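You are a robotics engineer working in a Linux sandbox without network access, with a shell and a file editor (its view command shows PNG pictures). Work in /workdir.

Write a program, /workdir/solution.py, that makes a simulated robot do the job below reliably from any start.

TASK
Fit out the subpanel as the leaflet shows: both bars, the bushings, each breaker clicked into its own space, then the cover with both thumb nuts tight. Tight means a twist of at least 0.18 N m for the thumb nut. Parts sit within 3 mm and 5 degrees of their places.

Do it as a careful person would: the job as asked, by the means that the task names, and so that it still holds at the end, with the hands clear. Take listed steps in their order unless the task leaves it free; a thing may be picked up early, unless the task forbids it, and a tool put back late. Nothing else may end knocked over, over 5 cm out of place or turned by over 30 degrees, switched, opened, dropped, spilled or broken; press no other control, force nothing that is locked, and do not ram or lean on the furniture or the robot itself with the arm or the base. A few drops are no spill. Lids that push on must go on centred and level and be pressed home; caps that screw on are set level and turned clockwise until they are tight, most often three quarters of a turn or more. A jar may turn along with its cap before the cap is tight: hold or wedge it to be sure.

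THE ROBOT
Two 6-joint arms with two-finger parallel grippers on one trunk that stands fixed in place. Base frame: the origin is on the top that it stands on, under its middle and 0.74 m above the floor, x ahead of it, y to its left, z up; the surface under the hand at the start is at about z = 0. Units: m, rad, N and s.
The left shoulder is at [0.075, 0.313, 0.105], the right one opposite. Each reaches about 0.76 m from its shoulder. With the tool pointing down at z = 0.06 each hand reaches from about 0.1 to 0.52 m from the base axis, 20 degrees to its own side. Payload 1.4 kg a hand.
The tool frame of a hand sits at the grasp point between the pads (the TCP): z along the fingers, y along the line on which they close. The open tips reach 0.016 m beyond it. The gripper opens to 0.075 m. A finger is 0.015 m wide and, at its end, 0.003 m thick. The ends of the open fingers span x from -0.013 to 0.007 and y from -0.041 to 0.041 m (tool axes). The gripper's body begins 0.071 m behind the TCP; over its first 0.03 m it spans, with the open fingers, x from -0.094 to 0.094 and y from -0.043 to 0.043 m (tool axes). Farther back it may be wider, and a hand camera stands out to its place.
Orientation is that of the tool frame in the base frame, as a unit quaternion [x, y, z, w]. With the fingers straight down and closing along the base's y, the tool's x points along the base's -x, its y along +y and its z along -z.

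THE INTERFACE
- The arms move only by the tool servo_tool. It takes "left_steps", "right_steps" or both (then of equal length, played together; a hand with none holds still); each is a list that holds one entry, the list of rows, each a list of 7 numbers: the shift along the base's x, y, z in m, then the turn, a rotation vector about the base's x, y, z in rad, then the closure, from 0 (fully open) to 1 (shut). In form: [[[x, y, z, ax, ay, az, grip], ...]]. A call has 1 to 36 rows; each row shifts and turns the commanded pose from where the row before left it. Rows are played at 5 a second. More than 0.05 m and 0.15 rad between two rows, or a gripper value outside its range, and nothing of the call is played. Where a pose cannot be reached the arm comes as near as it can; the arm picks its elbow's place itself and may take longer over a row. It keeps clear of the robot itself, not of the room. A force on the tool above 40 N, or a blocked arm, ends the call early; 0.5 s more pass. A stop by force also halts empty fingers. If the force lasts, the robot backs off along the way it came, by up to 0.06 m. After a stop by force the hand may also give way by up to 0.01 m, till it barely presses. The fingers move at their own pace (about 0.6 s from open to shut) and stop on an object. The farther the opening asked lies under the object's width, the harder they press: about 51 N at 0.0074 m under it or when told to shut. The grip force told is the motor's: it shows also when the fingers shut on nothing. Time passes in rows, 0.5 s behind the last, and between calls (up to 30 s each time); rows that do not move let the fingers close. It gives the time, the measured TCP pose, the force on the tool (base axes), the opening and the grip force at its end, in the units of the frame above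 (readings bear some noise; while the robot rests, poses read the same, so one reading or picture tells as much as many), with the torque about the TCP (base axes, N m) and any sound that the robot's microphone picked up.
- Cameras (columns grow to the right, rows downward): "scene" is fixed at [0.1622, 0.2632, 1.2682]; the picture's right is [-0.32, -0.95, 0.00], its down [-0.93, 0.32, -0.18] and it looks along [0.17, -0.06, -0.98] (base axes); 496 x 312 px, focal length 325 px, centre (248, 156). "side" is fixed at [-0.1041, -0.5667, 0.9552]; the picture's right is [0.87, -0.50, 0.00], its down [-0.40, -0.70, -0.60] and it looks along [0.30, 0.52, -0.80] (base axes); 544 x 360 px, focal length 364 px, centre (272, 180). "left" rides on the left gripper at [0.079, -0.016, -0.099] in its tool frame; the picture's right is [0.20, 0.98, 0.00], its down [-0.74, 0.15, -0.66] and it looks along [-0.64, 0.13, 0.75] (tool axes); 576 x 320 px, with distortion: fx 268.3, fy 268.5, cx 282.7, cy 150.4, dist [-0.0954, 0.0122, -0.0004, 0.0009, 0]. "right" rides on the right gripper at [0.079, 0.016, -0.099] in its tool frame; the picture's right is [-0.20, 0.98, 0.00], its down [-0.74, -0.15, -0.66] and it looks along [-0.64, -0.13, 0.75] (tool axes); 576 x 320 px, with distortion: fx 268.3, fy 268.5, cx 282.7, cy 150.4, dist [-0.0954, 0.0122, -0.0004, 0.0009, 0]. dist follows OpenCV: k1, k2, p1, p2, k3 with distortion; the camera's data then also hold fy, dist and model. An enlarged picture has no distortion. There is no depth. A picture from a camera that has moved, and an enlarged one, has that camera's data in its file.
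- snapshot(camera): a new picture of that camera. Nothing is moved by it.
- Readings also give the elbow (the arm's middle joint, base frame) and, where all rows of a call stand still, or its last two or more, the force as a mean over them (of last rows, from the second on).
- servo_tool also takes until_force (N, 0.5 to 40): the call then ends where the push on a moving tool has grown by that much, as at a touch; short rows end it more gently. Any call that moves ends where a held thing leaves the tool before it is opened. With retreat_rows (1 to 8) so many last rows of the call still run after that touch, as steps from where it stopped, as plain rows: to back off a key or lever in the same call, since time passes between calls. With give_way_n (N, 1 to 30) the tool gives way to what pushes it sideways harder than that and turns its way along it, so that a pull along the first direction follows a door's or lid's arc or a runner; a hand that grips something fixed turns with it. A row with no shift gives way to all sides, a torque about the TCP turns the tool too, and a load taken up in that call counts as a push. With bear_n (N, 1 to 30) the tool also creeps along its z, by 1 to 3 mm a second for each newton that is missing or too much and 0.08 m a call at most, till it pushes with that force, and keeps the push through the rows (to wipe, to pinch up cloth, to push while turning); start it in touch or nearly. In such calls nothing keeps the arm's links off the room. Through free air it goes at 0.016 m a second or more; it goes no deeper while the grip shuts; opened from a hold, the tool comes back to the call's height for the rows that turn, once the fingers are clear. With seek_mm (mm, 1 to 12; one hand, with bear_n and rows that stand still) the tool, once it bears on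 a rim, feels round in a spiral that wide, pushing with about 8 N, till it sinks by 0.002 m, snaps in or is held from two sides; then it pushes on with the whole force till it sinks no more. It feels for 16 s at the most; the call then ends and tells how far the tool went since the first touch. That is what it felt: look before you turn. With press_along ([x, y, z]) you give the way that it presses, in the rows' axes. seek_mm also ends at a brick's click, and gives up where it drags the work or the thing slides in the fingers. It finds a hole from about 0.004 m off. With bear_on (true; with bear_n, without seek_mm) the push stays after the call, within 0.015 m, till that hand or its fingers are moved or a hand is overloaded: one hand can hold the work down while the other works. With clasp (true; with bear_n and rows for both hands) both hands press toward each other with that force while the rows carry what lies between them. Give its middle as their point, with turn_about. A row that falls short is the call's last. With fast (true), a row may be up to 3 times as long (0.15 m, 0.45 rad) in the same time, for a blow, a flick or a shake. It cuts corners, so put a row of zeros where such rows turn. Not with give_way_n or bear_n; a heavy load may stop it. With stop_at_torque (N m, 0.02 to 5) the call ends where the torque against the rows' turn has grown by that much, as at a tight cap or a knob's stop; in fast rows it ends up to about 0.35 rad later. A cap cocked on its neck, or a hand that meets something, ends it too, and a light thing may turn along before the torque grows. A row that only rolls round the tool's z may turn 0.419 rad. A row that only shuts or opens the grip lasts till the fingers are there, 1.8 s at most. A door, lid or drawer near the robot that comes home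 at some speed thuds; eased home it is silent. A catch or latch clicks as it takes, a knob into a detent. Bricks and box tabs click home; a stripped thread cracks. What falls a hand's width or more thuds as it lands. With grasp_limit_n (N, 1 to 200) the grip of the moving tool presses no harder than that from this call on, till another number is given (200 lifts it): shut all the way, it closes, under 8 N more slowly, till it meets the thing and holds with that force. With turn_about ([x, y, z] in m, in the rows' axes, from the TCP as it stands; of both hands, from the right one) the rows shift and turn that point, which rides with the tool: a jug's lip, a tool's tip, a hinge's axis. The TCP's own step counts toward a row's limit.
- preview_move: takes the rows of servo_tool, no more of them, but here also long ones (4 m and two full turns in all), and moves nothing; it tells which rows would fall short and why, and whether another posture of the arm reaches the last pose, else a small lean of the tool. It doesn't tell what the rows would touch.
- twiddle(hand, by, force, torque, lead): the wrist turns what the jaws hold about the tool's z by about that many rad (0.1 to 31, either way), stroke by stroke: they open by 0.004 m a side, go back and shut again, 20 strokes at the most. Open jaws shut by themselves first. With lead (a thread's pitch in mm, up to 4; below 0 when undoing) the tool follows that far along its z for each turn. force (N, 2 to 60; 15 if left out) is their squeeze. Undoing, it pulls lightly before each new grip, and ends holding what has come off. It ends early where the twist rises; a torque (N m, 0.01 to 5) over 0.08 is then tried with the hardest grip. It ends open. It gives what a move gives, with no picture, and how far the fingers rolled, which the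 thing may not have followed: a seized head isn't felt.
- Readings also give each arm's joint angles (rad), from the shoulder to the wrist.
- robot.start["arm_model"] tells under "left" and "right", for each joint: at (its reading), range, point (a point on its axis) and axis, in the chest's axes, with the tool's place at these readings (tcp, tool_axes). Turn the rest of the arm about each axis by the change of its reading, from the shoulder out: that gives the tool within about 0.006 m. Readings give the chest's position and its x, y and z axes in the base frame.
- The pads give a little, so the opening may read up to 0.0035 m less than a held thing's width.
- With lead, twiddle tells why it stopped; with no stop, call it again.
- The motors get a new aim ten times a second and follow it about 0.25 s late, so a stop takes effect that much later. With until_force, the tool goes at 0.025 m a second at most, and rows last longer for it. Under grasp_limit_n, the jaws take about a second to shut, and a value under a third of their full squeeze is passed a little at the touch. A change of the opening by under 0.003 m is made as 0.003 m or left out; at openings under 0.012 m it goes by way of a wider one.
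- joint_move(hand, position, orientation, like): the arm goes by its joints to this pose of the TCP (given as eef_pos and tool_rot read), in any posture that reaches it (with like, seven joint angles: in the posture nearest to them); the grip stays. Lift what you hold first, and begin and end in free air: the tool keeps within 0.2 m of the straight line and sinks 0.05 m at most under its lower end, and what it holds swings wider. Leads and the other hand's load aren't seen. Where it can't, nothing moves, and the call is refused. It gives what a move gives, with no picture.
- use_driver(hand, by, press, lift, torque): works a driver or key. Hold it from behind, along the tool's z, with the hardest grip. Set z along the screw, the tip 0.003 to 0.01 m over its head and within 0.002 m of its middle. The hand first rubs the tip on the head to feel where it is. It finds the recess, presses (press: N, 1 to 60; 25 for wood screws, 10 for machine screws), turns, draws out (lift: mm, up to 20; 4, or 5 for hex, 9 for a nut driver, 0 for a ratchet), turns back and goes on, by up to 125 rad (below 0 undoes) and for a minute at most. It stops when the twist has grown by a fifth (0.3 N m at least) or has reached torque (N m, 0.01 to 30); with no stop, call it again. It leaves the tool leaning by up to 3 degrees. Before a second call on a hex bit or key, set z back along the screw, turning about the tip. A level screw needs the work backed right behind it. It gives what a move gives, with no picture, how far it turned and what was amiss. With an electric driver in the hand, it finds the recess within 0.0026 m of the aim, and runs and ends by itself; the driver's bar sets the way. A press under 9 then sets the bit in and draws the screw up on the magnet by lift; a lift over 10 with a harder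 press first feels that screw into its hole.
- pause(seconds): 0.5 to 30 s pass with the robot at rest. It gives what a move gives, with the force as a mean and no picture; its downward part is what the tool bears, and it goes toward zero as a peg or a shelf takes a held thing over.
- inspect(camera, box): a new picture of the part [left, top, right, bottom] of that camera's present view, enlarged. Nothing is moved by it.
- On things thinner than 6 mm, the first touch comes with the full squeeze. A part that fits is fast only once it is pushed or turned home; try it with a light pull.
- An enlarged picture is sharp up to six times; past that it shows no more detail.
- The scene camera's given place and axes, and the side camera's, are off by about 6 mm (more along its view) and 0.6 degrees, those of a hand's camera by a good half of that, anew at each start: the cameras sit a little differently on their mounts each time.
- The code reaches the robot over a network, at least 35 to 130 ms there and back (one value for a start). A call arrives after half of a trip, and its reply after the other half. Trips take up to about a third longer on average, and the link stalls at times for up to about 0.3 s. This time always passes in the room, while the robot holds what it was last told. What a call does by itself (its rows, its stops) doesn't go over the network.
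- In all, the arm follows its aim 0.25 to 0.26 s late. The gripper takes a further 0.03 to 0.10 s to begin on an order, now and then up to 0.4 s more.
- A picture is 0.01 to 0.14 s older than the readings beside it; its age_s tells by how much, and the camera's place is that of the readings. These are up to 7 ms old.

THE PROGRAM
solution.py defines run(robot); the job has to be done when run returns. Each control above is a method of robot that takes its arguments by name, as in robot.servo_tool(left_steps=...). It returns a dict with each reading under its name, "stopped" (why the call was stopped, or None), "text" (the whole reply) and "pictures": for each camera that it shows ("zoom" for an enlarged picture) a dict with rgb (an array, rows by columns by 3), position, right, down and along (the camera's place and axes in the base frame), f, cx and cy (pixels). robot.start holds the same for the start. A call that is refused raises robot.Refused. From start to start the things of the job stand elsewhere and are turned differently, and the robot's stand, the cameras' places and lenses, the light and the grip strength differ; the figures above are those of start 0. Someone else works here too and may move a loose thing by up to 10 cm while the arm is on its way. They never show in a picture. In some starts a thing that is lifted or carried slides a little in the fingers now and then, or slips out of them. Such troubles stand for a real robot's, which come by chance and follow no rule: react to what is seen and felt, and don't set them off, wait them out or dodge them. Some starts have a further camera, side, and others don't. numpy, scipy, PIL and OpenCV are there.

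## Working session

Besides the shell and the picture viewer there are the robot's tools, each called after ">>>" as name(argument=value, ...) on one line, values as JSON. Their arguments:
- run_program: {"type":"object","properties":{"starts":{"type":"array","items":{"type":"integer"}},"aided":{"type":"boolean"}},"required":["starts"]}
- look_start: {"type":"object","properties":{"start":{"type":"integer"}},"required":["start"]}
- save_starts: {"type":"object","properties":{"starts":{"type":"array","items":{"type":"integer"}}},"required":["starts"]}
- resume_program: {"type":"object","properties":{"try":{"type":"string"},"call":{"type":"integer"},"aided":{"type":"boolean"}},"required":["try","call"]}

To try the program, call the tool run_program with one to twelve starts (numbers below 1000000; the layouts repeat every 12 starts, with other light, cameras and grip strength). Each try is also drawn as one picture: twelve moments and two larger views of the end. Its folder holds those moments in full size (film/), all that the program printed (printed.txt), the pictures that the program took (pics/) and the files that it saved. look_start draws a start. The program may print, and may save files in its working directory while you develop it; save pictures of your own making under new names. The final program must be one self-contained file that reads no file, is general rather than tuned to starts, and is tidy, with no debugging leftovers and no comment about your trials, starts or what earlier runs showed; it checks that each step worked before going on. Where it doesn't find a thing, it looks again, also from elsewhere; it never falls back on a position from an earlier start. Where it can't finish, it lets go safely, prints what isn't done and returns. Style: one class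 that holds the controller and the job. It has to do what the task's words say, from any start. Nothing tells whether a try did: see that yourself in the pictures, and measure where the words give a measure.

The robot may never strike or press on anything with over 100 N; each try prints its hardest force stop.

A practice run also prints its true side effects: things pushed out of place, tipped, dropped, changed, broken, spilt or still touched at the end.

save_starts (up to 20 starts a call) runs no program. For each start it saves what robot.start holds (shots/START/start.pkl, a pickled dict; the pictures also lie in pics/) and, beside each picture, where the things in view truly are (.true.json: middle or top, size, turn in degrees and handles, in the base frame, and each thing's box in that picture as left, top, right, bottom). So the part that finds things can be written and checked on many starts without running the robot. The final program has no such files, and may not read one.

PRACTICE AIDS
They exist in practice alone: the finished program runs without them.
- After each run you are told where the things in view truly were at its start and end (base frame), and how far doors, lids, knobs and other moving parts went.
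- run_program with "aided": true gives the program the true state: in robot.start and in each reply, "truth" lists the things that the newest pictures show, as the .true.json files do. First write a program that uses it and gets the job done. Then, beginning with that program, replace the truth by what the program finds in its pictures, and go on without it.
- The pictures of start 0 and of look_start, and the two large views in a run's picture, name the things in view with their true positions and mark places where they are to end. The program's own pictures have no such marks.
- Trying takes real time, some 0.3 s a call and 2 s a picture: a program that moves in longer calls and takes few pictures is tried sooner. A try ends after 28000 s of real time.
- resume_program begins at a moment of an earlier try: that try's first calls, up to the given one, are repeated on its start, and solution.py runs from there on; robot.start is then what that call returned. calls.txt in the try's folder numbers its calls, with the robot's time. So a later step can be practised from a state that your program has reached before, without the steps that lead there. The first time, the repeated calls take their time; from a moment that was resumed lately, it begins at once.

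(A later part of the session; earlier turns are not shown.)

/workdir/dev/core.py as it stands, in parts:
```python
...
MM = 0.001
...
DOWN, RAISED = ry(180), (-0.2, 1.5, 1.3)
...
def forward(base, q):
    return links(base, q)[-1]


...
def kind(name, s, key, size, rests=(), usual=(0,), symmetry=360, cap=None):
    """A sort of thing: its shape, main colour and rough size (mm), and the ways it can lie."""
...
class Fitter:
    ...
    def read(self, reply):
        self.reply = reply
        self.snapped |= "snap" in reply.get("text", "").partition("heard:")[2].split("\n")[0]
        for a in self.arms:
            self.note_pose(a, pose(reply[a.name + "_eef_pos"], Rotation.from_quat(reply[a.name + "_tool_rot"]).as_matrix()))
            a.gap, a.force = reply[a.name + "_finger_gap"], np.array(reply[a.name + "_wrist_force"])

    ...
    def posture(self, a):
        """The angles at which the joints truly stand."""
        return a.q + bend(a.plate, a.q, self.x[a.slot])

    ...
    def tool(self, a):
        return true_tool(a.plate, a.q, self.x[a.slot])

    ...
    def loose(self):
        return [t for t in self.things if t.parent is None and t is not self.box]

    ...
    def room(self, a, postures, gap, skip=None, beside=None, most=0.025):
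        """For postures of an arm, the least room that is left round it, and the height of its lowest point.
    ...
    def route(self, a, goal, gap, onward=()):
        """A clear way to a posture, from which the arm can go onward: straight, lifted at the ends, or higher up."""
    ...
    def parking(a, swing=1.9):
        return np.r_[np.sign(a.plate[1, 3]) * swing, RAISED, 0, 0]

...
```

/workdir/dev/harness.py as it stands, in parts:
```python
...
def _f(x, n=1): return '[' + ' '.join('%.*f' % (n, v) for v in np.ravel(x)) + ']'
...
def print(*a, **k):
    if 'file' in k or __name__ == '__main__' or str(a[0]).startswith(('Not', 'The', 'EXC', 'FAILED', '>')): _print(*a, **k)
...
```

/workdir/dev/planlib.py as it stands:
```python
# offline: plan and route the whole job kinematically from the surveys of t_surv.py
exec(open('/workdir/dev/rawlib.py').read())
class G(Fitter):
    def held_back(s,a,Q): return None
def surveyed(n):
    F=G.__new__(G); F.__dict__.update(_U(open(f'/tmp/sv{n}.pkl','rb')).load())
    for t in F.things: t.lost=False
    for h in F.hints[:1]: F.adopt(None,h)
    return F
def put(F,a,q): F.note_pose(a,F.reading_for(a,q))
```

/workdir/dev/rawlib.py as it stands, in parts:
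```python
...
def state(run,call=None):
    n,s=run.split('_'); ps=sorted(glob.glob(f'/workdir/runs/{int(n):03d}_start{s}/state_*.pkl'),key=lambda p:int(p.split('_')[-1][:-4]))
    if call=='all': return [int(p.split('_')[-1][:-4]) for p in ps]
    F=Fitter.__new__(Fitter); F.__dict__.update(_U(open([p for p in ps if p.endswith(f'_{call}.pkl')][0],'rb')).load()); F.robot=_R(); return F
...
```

```bash
cd /workdir; grep "TAKE\|PUT\|ADOPT\|TROUBLE\|DRAG\|obs blbr\|HELDB" runs/039_start153/log.txt | awk '$1>=730 && $1<=1030' | cut -c1-150 | head -40; grep "PIC" runs/039_start153/log.txt | awk '$1>=733 && $1<=800 {printf "%s:%s ", $1,$4}'
```

```text
 732   794   obs blbr H True n217 m0.84 s2 [0.6 1.5 -0.4][-0.0 -0.1 0.2]  true-err [6 -4 -1] tilt 0
 733   800 !! TROUBLE fitting the blue breaker RuntimeError('the right arm was held up on its way: stopped in row 25 (right hand): the held thing left
 743   801   obs blbr T None n128 m0.40 s30 [-18.0 18.6 -6.9][4.2 -0.8 5.4] j0.91 sh0.37 true-err [10 90 93] tilt 90
 754   810   obs blbr T False n358 m0.39 s41 [-25.1 -10.9 -6.7][-1.6 -3.0 -15.7] j0.72 sh1.00 true-err [10 90 93] tilt 90
 765   822   obs blbr T False n270 m0.50 s36 [-6.8 21.5 -3.3][0.6 -14.2 -13.9] j0.89 sh0.97 true-err [10 90 93] tilt 90
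 776   834   obs blbr T False n311 m0.44 s36 [-6.8 21.6 -3.3][0.7 -14.4 -13.6] j0.80 sh1.00 true-err [10 90 93] tilt 90
 794   880   obs blbr T False n286 m0.37 s9 [-9.1 2.3 -10.2][-2.7 1.1 -6.0] j0.90 sh1.00 true-err [10 90 93] tilt 90
 798   886   obs blbr T None n30 m0.47 s44 [-19.2 9.1 -19.5][1.4 13.5 10.2] j1.01 sh0.07 true-err [10 90 93] tilt 90
 801   896   obs blbr T None n22 m0.90 s9 [3.2 -4.7 -3.0][-3.9 7.4 -11.1] j1.48 sh0.06 true-err [10 90 93] tilt 90
 803   899   obs blbr T None n35 m0.56 s0 [-2.0 -0.1 0.8][-0.2 1.2 0.7] j0.98 sh0.08 true-err [10 90 93] tilt 90
 805   903   obs blbr T False n235 m0.45 s25 [-15.2 -10.5 -12.1][-3.0 1.5 -11.4] j0.92 sh0.82 true-err [10 90 93] tilt 90
 808   914   obs blbr T None n53 m0.20 s0 [-2.4 0.1 -1.4][0.8 -0.9 -1.4] j0.61 sh0.34 true-err [10 90 93] tilt 90
 819   944   obs blbr T None n32 m0.28 s7 [2.1 10.8 -2.2][3.5 -0.5 6.8] j0.63 sh0.05 true-err [10 90 93] tilt 90
 888  1161 !! TROUBLE fitting the blue breaker RuntimeError('no way was found to fetch a blue breaker')
1019  1442 !! TROUBLE fitting the blue breaker RuntimeError('the right arm finds no clear way')
1029  1449 !! TROUBLE fitting the blue breaker RuntimeError('the right arm finds no clear way')
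743:scene 754:scene 765:scene 776:scene 787:scene 790:right 794:left 796:left 798:left 
```

View /workdir/runs/039_start153/film.png

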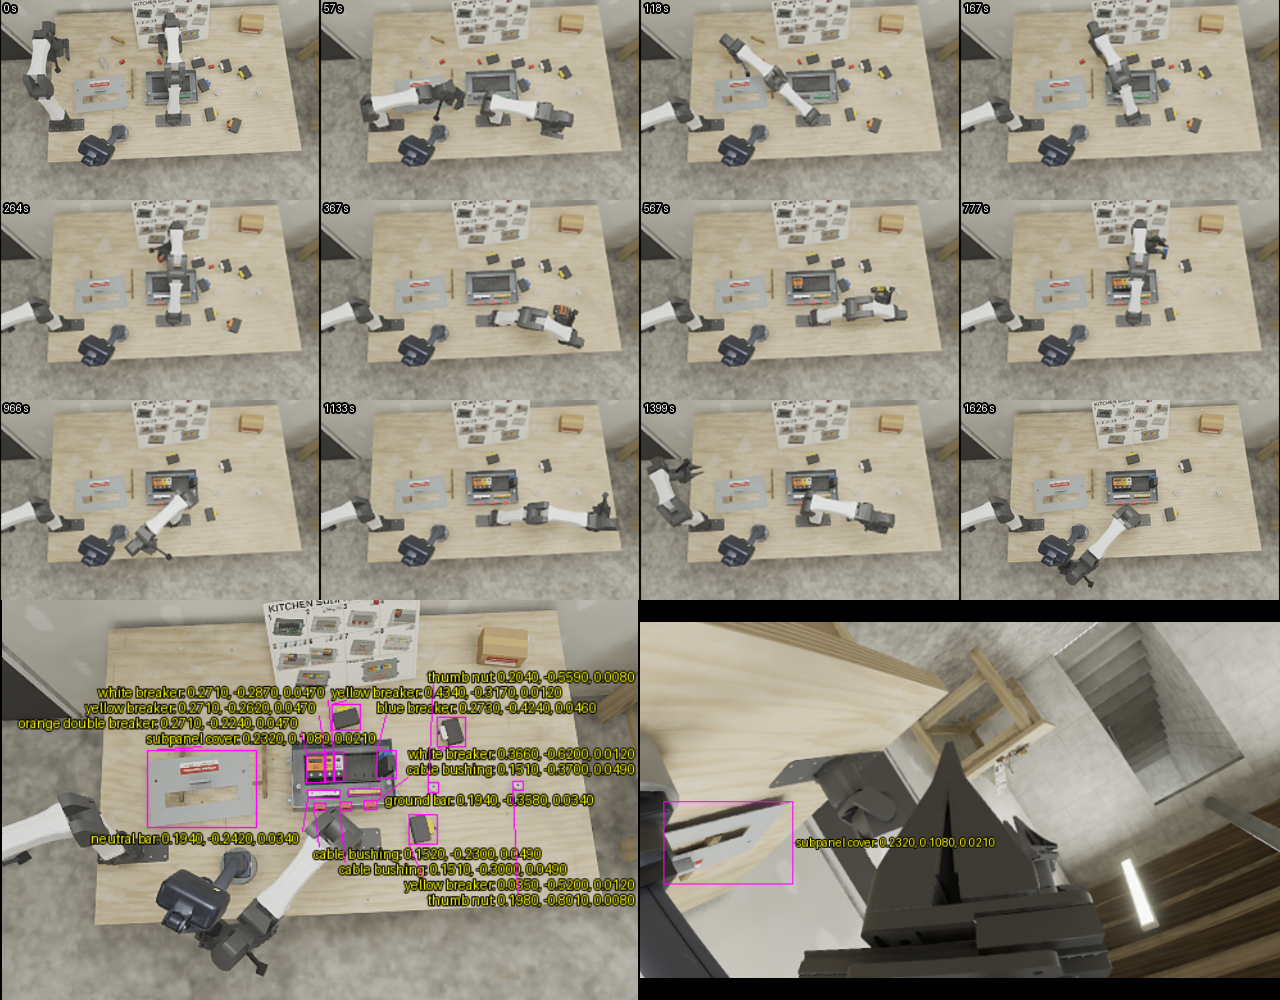

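```bash
cd /workdir; cat src/c_view.py; sed -n 20,48p src/b_shapes.py; grep -n "^def \|^[A-Z_, ]* =" src/a_base.py | cut -c1-140
```

```text
# ---------------------------------------------------------------- pictures

def view(picture, place=None):
    """An undistorted picture with its camera; place overrides where the camera is said to be."""
    if place is None:
        axes = np.c_[picture["right"], picture["down"], picture["along"]]
        place = pose(picture["position"], Rotation.from_matrix(axes).as_matrix())
    rgb = np.asarray(picture["rgb"])
    return NS(rgb=rgb, T=place, f=picture["f"], c=np.array([picture["cx"], picture["cy"]]) - 0.5,
              grey=cv2.GaussianBlur(np.sqrt(rgb.astype(np.float32) + 10) * 20, (0, 0), 0.8),
              blind=np.zeros(rgb.shape[:2], np.uint8), strokes={}, odds=None)


def pixels(v, points):
    X = apply(inv(v.T), points)
    return v.c + v.f * X[..., :2] / np.maximum(X[..., 2:], 1e-3)


def on_level(v, uv, height):
    """Where the rays of pixels meet a level plane."""
    rays = np.concatenate([(uv - v.c) / v.f, np.ones(uv.shape[:-1] + (1,))], -1) @ v.T[:3, :3].T
    return v.T[:3, 3] + rays * (height - v.T[2, 3]) / np.minimum(rays[..., 2:], -1e-3)


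def paint(image, v, points, value=1):
    """Fill the outline that a convex body has in a picture."""
    points = points[apply(inv(v.T), points)[:, 2] > 0.01]
    if len(points) > 2:
        corners = np.round(pixels(v, points).clip(-5000, 5000)).astype(np.int32)
        cv2.fillConvexPoly(image, cv2.convexHull(corners), value)


def hidden(hulls, eye, points):
    rays = points - eye
    end = 1 - 0.6 * MM / norm(rays, axis=1)
    out = np.zeros(len(points), bool)
    for hull in hulls:
        rate = rays @ hull[:, :3].T
        with np.errstate(divide="ignore", invalid="ignore"):
            t = -(hull[:, :3] @ eye + hull[:, 3] + 5e-5) / rate
        enter, leave = np.where(rate < 0, t, 0).max(1), np.where(rate > 0, t, 9).min(1)
        out |= (enter < leave) & (enter < end) & (leave > 0)
    return out


def in_sight(v, s, T, points, facing, others=()):
    """Indices of a shape's points that face the camera and that nothing covers."""
    world = apply(T, points)
    uv = pixels(v, world)
    i = np.flatnonzero(facing & (uv > 3).all(1) & (uv < np.array(v.blind.shape[::-1]) - 4).all(1))
    i = i[v.blind[uv[i, 1].astype(int), uv[i, 0].astype(int)] == 0]
    for other, place in [(s, T), *others]:
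        back = inv(place)
        i = i[~hidden(other.hulls, apply(back, v.T[:3, 3]), apply(back, world[i]))]
    return i


def seen_edges(v, s, T, others=()):
    rays = apply(inv(T), v.T[:3, 3]) - s.edge
    one, two = (rays * s.side1).sum(1) > 0, (rays * s.side2).sum(1) > 0
    return in_sight(v, s, T, s.edge, np.where(s.rounded, one ^ two, one | two), others)


def edge_normals(v, s, T, i):
    uv = pixels(v, apply(T, s.edge[i]))
    t = pixels(v, apply(T, s.edge[i] + 1e-4 * s.along[i])) - uv
    t /= norm(t, axis=1)[:, None] + 1e-12
    return uv, np.c_[-t[:, 1], t[:, 0]]


def steps_across(v, uv, n, reach):
    """Offsets and strengths of the changes in colour on short lines across edges."""
    k = np.arange(-reach - 1, reach + 1.01, 0.5)
    profile = 0
    for aside in (-1.5, 0, 1.5):
        grid = ((uv + aside * np.c_[n[:, 1], -n[:, 0]])[:, None] + k[:, None] * n[:, None]).astype(np.float32)
        profile = profile + cv2.remap(v.grey, grid[..., 0], grid[..., 1], cv2.INTER_LINEAR,
                                      borderMode=cv2.BORDER_REPLICATE) / 3
    change = norm(profile[:, 2:] - profile[:, :-2], axis=2)
    before, here, after = change[:, :-2], change[:, 1:-1], change[:, 2:]
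    peak = (here >= before) & (here > after)
    offset = k[2:-2] + 0.25 * (before - after) / np.minimum(before - 2 * here + after, -1e-6)
    return np.where(peak, offset, 99), np.where(peak, here, 0)


def about(centre, x):
    """A shift and a turn about a point."""
    R = rot(x[3:])
    return pose(centre + x[:3] - R @ centre, R)


def apart(s, T, old):
    """The shift and the turn about its middle that bring a shape from an old pose to T."""
    return np.r_[apply(T, s.centre) - apply(old, s.centre), rotvec(T @ inv(old))]


def lever(arm):
    """How a point moves with a shift and a turn about another that lies an arm's length before it."""
    return np.block([[np.eye(3), np.cross(arm, np.eye(3))], [np.zeros((3, 3)), np.eye(3)]])


def pixel_rates(v, points, centre):
    """How the pixels of points move (n, 2, 6) with a shift and a turn about a centre."""
    X = apply(inv(v.T), points)
    pull = (np.eye(2, 3) - X[:, :2, None] / X[:, 2:, None] * UP) * v.f / X[:, 2:, None] @ v.T[:3, :3].T
    return np.concatenate([pull, np.cross((points - centre)[:, None], pull)], -1)


def fit(v, s, T, doubt, reaches=(8, 5, 3, 2), others=(), prior=None):
    """Pull a shape's edges onto the picture's. doubt: the covariance of how far it may be from the prior."""
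    prior, weight = T if prior is None else prior, inv(doubt)
    for reach in reaches:
        i = seen_edges(v, s, T, others)
        if len(i) < 12:
            return NS(T=T, match=0.0, count=0, info=np.zeros((6, 6)))
        uv, n = edge_normals(v, s, T, i)
        offset, strength = steps_across(v, uv, n, reach)
        trust, rows = strength ** 2 / (strength ** 2 + 49), np.arange(len(i))
        for again in range(4):
            world, centre = apply(T, s.edge[i]), apply(T, s.centre)
            now = ((pixels(v, world) - uv) * n).sum(1)
            scale = max(reach / (1.5 + again), 0.7)
            j = (trust * np.sqrt(strength + 5) / (1 + ((offset - now[:, None]) / scale) ** 2)).argmax(1)
            miss = offset[rows, j] - now
            w = trust[rows, j] / (1 + (miss / scale) ** 2) ** 2 / 4
            J = (n[:, :, None] * pixel_rates(v, world, centre)).sum(1)
            info = J.T @ (J * w[:, None])
            T = about(centre, np.linalg.solve(info + weight, J.T @ (w * miss) - weight @ apart(s, T, prior))) @ T
    return NS(T=T, match=float((trust[rows, j] * (np.abs(miss) < 1.2)).mean()), count=len(i), info=info)


def strokes(v, blur):
    """For eight directions, how clearly the picture has an edge across them."""
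    if blur not in v.strokes:
        gx, gy = cv2.Sobel(v.grey, cv2.CV_32F, 1, 0) / 8, cv2.Sobel(v.grey, cv2.CV_32F, 0, 1) / 8
        xx, xy, yy = (gx * gx).sum(2), (gx * gy).sum(2), (gy * gy).sum(2)
        maps = []
        for a in np.arange(8) * np.pi / 8:
            share = (np.cos(a) ** 2 * xx + np.sin(2 * a) * xy + np.sin(a) ** 2 * yy) / (xx + yy + 40)
            maps.append(cv2.GaussianBlur((share * share * share * (v.blind == 0)).astype(np.float32), (0, 0), blur))
        v.strokes[blur] = np.array(maps)
    return v.strokes[blur]


def lookup(maps, layer, uv):
    at = np.rint(uv).astype(int)
    return maps[layer, at[..., 1].clip(0, maps.shape[1] - 1), at[..., 0].clip(0, maps.shape[2] - 1)]


def edge_scores(v, s, T, shifts, others=(), blur=1.5):
    """How well a shape's edges lie on the picture's, for each of some shifts."""
    i = seen_edges(v, s, T, others)
    if len(i) < 12:
        return np.zeros(len(shifts))
    i = i[::max(1, len(i) // 200)]
    _, n = edge_normals(v, s, T, i)
    layer = np.round(np.arctan2(n[:, 1], n[:, 0]) * 8 / np.pi).astype(int) % 8
    return lookup(strokes(v, blur), layer, pixels(v, apply(T, s.edge[i]) + shifts[:, None])).mean(1)


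def grid(reach, step, axes=((1, 0, 0), (0, 1, 0))):
    """Shifts (m) on a square grid in a plane; reach and step in mm."""
    k = np.arange(-int(reach / step), int(reach / step) + 1) * step * MM
    return np.stack(np.meshgrid(k, k), -1).reshape(-1, 2) @ np.array(axes, float)

def faces(solid):
    """Outward normals of a prism's sides, then of its two ends."""
    k = len(solid) // 2
    sides = np.cross(np.roll(solid[:k], -1, 0) - solid[:k], solid[k:] - solid[:k])
    sides *= np.sign(((solid[:k] - solid.mean(0)) * sides).sum(1))[:, None]
    along = solid[k] - solid[0]
    normals = np.vstack([sides, along, -along])
    return normals / norm(normals, axis=1)[:, None]


def planes(solid):
    k, normals = len(solid) // 2, faces(solid)
    return np.c_[normals, -(normals * solid[list(range(k)) + [k, 0]]).sum(1)]


def inside(hulls, points):
    return np.any([(points @ p[:, :3].T + p[:, 3]).max(1) < 0 for p in hulls], 0)


def shape(solids, marks=(), step=2.0, patch=4.0, mirror=False):
    """Points on the edges and faces of coloured prisms. Of a mark, only the far end shows.

    The upright faces of a mirror-like thing take on the table's colour, so they count for less.
    """
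    hulls = [planes(s) for s, _ in solids]
    edges, spots = [], []
    for index, (solid, colour) in enumerate(list(solids) + list(marks)):
        k, N, flat = len(solid) // 2, faces(solid), index >= len(solids)
13:MM = 0.001
14:HANDS = ("left", "right")
15:UP = np.array([0.0, 0.0, 1.0])
20:def rot(vector):
24:def rotvec(T):
28:def pose(p=(0, 0, 0), R=None):
29:    T = np.eye(4)
36:def turn(axis, angle):
39:    T = np.zeros(angle.shape + (4, 4))
48:def rx(degrees):
52:def ry(degrees):
56:def rz(degrees):
60:def mm(x=0, y=0, z=0):
64:def twist(x):
68:def untwist(T):
72:def apply(T, points):
76:def shifted(T, shift):
77:    T = T.copy()
82:def distance(A, B):
87:def between(A, B, share):
91:def spread(*sizes):
98:SHOULDER_OUT, SHOULDER_UP = 0.02, 0.105
99:UPPER_ARM, FOREARM, FOREARM_BEND, WRIST_LINK = 0.264, 0.25224, 0.2402, 0.074
100:WRIST_TO_TCP = np.array([0.044, 0.0, 0.1663])
101:JOINT_LOW = np.array([-2.58, -1.536, 0.035, -1.536, -1.536, -2.059])
102:JOINT_HIGH = np.array([2.58, 2.059, 3.054, 1.536, 1.536, 2.059])
103:DOWN, RAISED = ry(180), (-0.2, 1.5, 1.3)
106:def links(base, q):
117:        T = T @ pose(offset) @ turn(axis, angle)
122:def forward(base, q):
126:def upper_limits(elbow):
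131:def inverse(base, T, offsets=0):
133:    T = inv(base) @ T
134:    R = T[..., :3, :3]
153:OFFSETS, GIVE, BASE, LOCAL, MOUNT, LOAD = slice(0, 6), slice(6, 10), slice(10, 16), slice(16, 22), slice(22, 28), 28
154:LOCAL_SPREAD = spread(0.6, 0.6, 0.6, 0.25, 0.25, 0.25)
155:ARM_GUESS = np.r_[np.zeros(6), rad([0.06, 0.14, 0.35, 0.5]), 0, 0, 0, 0, rad(-0.9), np.zeros(14)]
156:ARM_DOUBT = np.diag(np.r_[rad([1.0, 1.0, 1.0, 3.0, 1.6, 1.6, 0.04, 0.07, 0.2, 0.2]) ** 2, np.diag(spread(20, 15, 10, 0.6, 0.7, 0.2)),
160:def bend(base, q, learnt):
173:def true_tool(base, q, learnt):
178:def rates(function, x):
```

```bash
cd /workdir; grep "mv \|FIT\|TROUBLE\|TAKE\|TEXT\|PRESS" runs/039_start146/log.txt | awk '$1>=196 && $1<=221' | cut -c1-190; echo; grep "mv \|TROUBLE\|TEXT\|HELDB" runs/039_start153/log.txt | awk '$1>=1005 && $1<=1031' | cut -c1-220
```

```text
 196   258   mv r 2 [432.5 -24.8 40.3] miss [1.3 -0.7 2.1][0.2 -0.1 -0.3] F [0 0 1] gap 58.1  {'until_force': 20}  
 197   259   mv r 1 [432.3 -24.6 38.9] miss [1.1 -0.4 0.7][0.2 -0.1 -0.3] F [1 1 1] gap 58.1  {'until_force': 20}  
 198   260   mv r 1 [431.6 -23.8 32.8] miss [0.4 0.4 0.5][0.2 -0.1 0.0] F [-2 -1 -0] gap 58.1    
 199   261   mv r 1 [431.5 -23.6 32.6] miss [-0.1 0.2 -0.1][0.1 -0.1 0.2] F [3 2 2] gap 31.1    
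 200   262   mv r 2 [432.0 -24.5 59.6] miss [0.6 -0.8 -3.0][-0.1 0.2 0.0] F [2 2 0] gap 31.1    
 203   267   mv r 18 [150.8 -304.2 121.9] miss [-2.2 -0.4 3.3][-0.2 -0.2 0.1] F [1 0 0] gap 31.1    
 205   269   mv r 5 [151.9 -302.7 101.3] miss [-0.7 1.1 -0.1][0.0 0.2 0.0] F [-1 1 0] gap 31.1  {'until_force': 20}  
 206   270   mv r 1 [153.2 -303.7 98.0] miss [0.7 0.1 0.1][-0.0 -0.1 -0.2] F [0 0 0] gap 31.1    
 206   270   FIT lined [0.7 0.1 29.7] [0.0 -0.1 -0.2]
 208   271   mv r 1 [152.3 -304.0 96.1] miss [-0.1 -0.2 -0.9][0.0 -0.1 -0.1] F [1 1 0] gap 31.1    
 209   272   mv r 1 [153.4 -304.3 96.7] miss [1.0 -0.5 -0.4][0.1 -0.3 0.0] F [-1 0 -0] gap 31.1    
 210   272   mv r 1 [153.2 -303.2 97.2] miss [0.8 0.6 0.2][0.1 -0.0 0.2] F [-1 0 -0] gap 31.1    
 211   273   mv r 1 [153.0 -303.7 97.0] miss [0.6 0.1 0.0][-0.0 -0.0 0.1] F [1 1 1] gap 31.1    
 212   275   mv r 6 [151.8 -303.3 81.5] miss [-0.6 0.6 0.1][-0.0 -0.1 0.3] F [1 -1 0] gap 31.1  {'until_force': 8}  
 212   275   FIT entered [-0.5 0.5 13.2] [-0.0 -0.1 0.3]
 213   276   mv r 1 [151.8 -303.7 81.2] miss [0.0 -0.4 -0.3][0.1 0.3 -0.1] F [-1 0 0] gap 42.2    
 214   278   mv r 5 [151.3 -303.1 124.1] miss [-1.0 0.7 -1.1][0.1 0.1 -0.3] F [0 0 -1] gap 42.2    
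 215   278   FIT sits False [0.0 0.2 9.0] [-0.1 0.1 -0.1]
 216   279   mv r 1 [150.8 -303.5 124.3] miss [-0.7 -0.4 0.0][-0.0 -0.2 -0.1] F [2 0 1] gap 0.0    
 217   280   mv r 3 [147.9 -303.2 106.8] miss [1.0 0.3 14.0][-0.1 0.1 -0.1] F [2 -1 -0] gap 0.0    
 217   280   TEXT [-0.005 -0.572 2.291 1.396 0.006 0.042] [-0.007 -0.572 0.000 2.292 1.396 1.576 0.040] ["right hand out of reach, approached as far as the arm can: row 3 (row 3: the arm wou
 218   281   mv r 2 [147.8 -303.1 106.8] miss [0.9 0.4 14.0][-0.0 0.1 0.0] F [0 -1 0] gap 0.0    
 218   281   TEXT [-0.007 -0.572 2.291 1.396 0.004 0.039] [-0.005 -0.572 0.000 2.292 1.396 1.576 0.040] ["right hand out of reach, approached as far as the arm can: row 1 (row 1: the arm wou
 218   281 !! TROUBLE fitting the bushing RuntimeError('the right hand was held up: None')

1005  1399   mv l 18 [324.8 276.2 194.2] miss [-1.6 -0.6 -3.2][0.3 0.0 -0.3] F [-2 -0 -1] gap 25.9    
1007  1404   mv l 18 [-43.2 556.5 260.2] miss [4.6 -0.4 -0.5][-0.8 -0.7 0.2] F [1 0 -1] gap 25.9    
1008  1408   mv r 17 [79.6 -748.9 165.5] miss [-0.3 2.0 0.5][-0.3 0.5 0.5] F [1 3 -2] gap 0.0    
1011  1417   mv r 38 [78.5 143.1 166.2] miss [2.8 0.5 1.0][-0.8 0.8 -0.2] F [1 2 0] gap 0.0    
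1013  1425   mv r 36 [-51.2 -644.0 175.7] miss [-0.0 2.0 0.1][-0.2 -0.3 0.3] F [1 -1 0] gap 0.0    
1015  1430   mv r 19 [516.3 -703.9 196.3] miss [-2.0 -3.6 1.2][-0.3 0.2 -0.4] F [1 -0 0] gap 0.0    
1018  1442   mv r 46 [-206.5 50.2 151.6] miss [1.8 -0.3 -1.6][-0.1 -0.9 0.1] F [-0 1 1] gap 0.0    
1019  1442 !! TROUBLE fitting the blue breaker RuntimeError('the right arm finds no clear way')
1029  1449   mv l 5 [-49.3 556.6 261.4] miss [-1.2 -0.0 0.6][-0.1 0.0 0.1] F [0 0 0] gap 25.9    
1029  1449 !! TROUBLE fitting the blue breaker RuntimeError('the right arm finds no clear way')
```

```bash
cd /workdir; cat > /tmp/t.py <<'E'
exec(open('/workdir/dev/planlib.py').read())
F=state('39_153',1069); F.__class__=G; a=F.arms[1]; q=F.posture(a); print(_f(q,2),F.room(a,q[None],a.gap),F.room(a,F.parking(a)[None],a.gap))
try: print(len(F.route(a,F.parking(a),a.gap)))
except Exception as e: print(e)
print([(t.kind.name,_f(t.T[:3,3]/MM,0),t.lost) for t in F.loose() if t.T[2,3]>0.03 or t.lost])
for s in (0.1,0.2,0.3,0.5): p=q+s*(np.r_[q[0],RAISED,0,q[5]]-q); print(s,_f(F.tool(a)[:3,3]),_f(forward(a.base,p)[:3,3]),F.room(a,p[None],a.gap))
E
python3 /tmp/t.py
```

```text
[2.38 0.12 1.78 0.47 0.59 1.07] (array([0.025]), array([0.1357])) (array([0.025]), array([0.2335]))
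the right arm finds no clear way
[]
0.1 [-0.2 0.1 0.2] [-0.2 0.0 0.2] (array([0.025]), array([0.1457]))
0.2 [-0.2 0.1 0.2] [-0.2 0.0 0.2] (array([0.025]), array([0.1558]))
0.3 [-0.2 0.1 0.2] [-0.2 0.0 0.2] (array([0.025]), array([0.1662]))
0.5 [-0.2 0.1 0.2] [-0.2 -0.0 0.2] (array([0.0107]), array([0.1874]))
```

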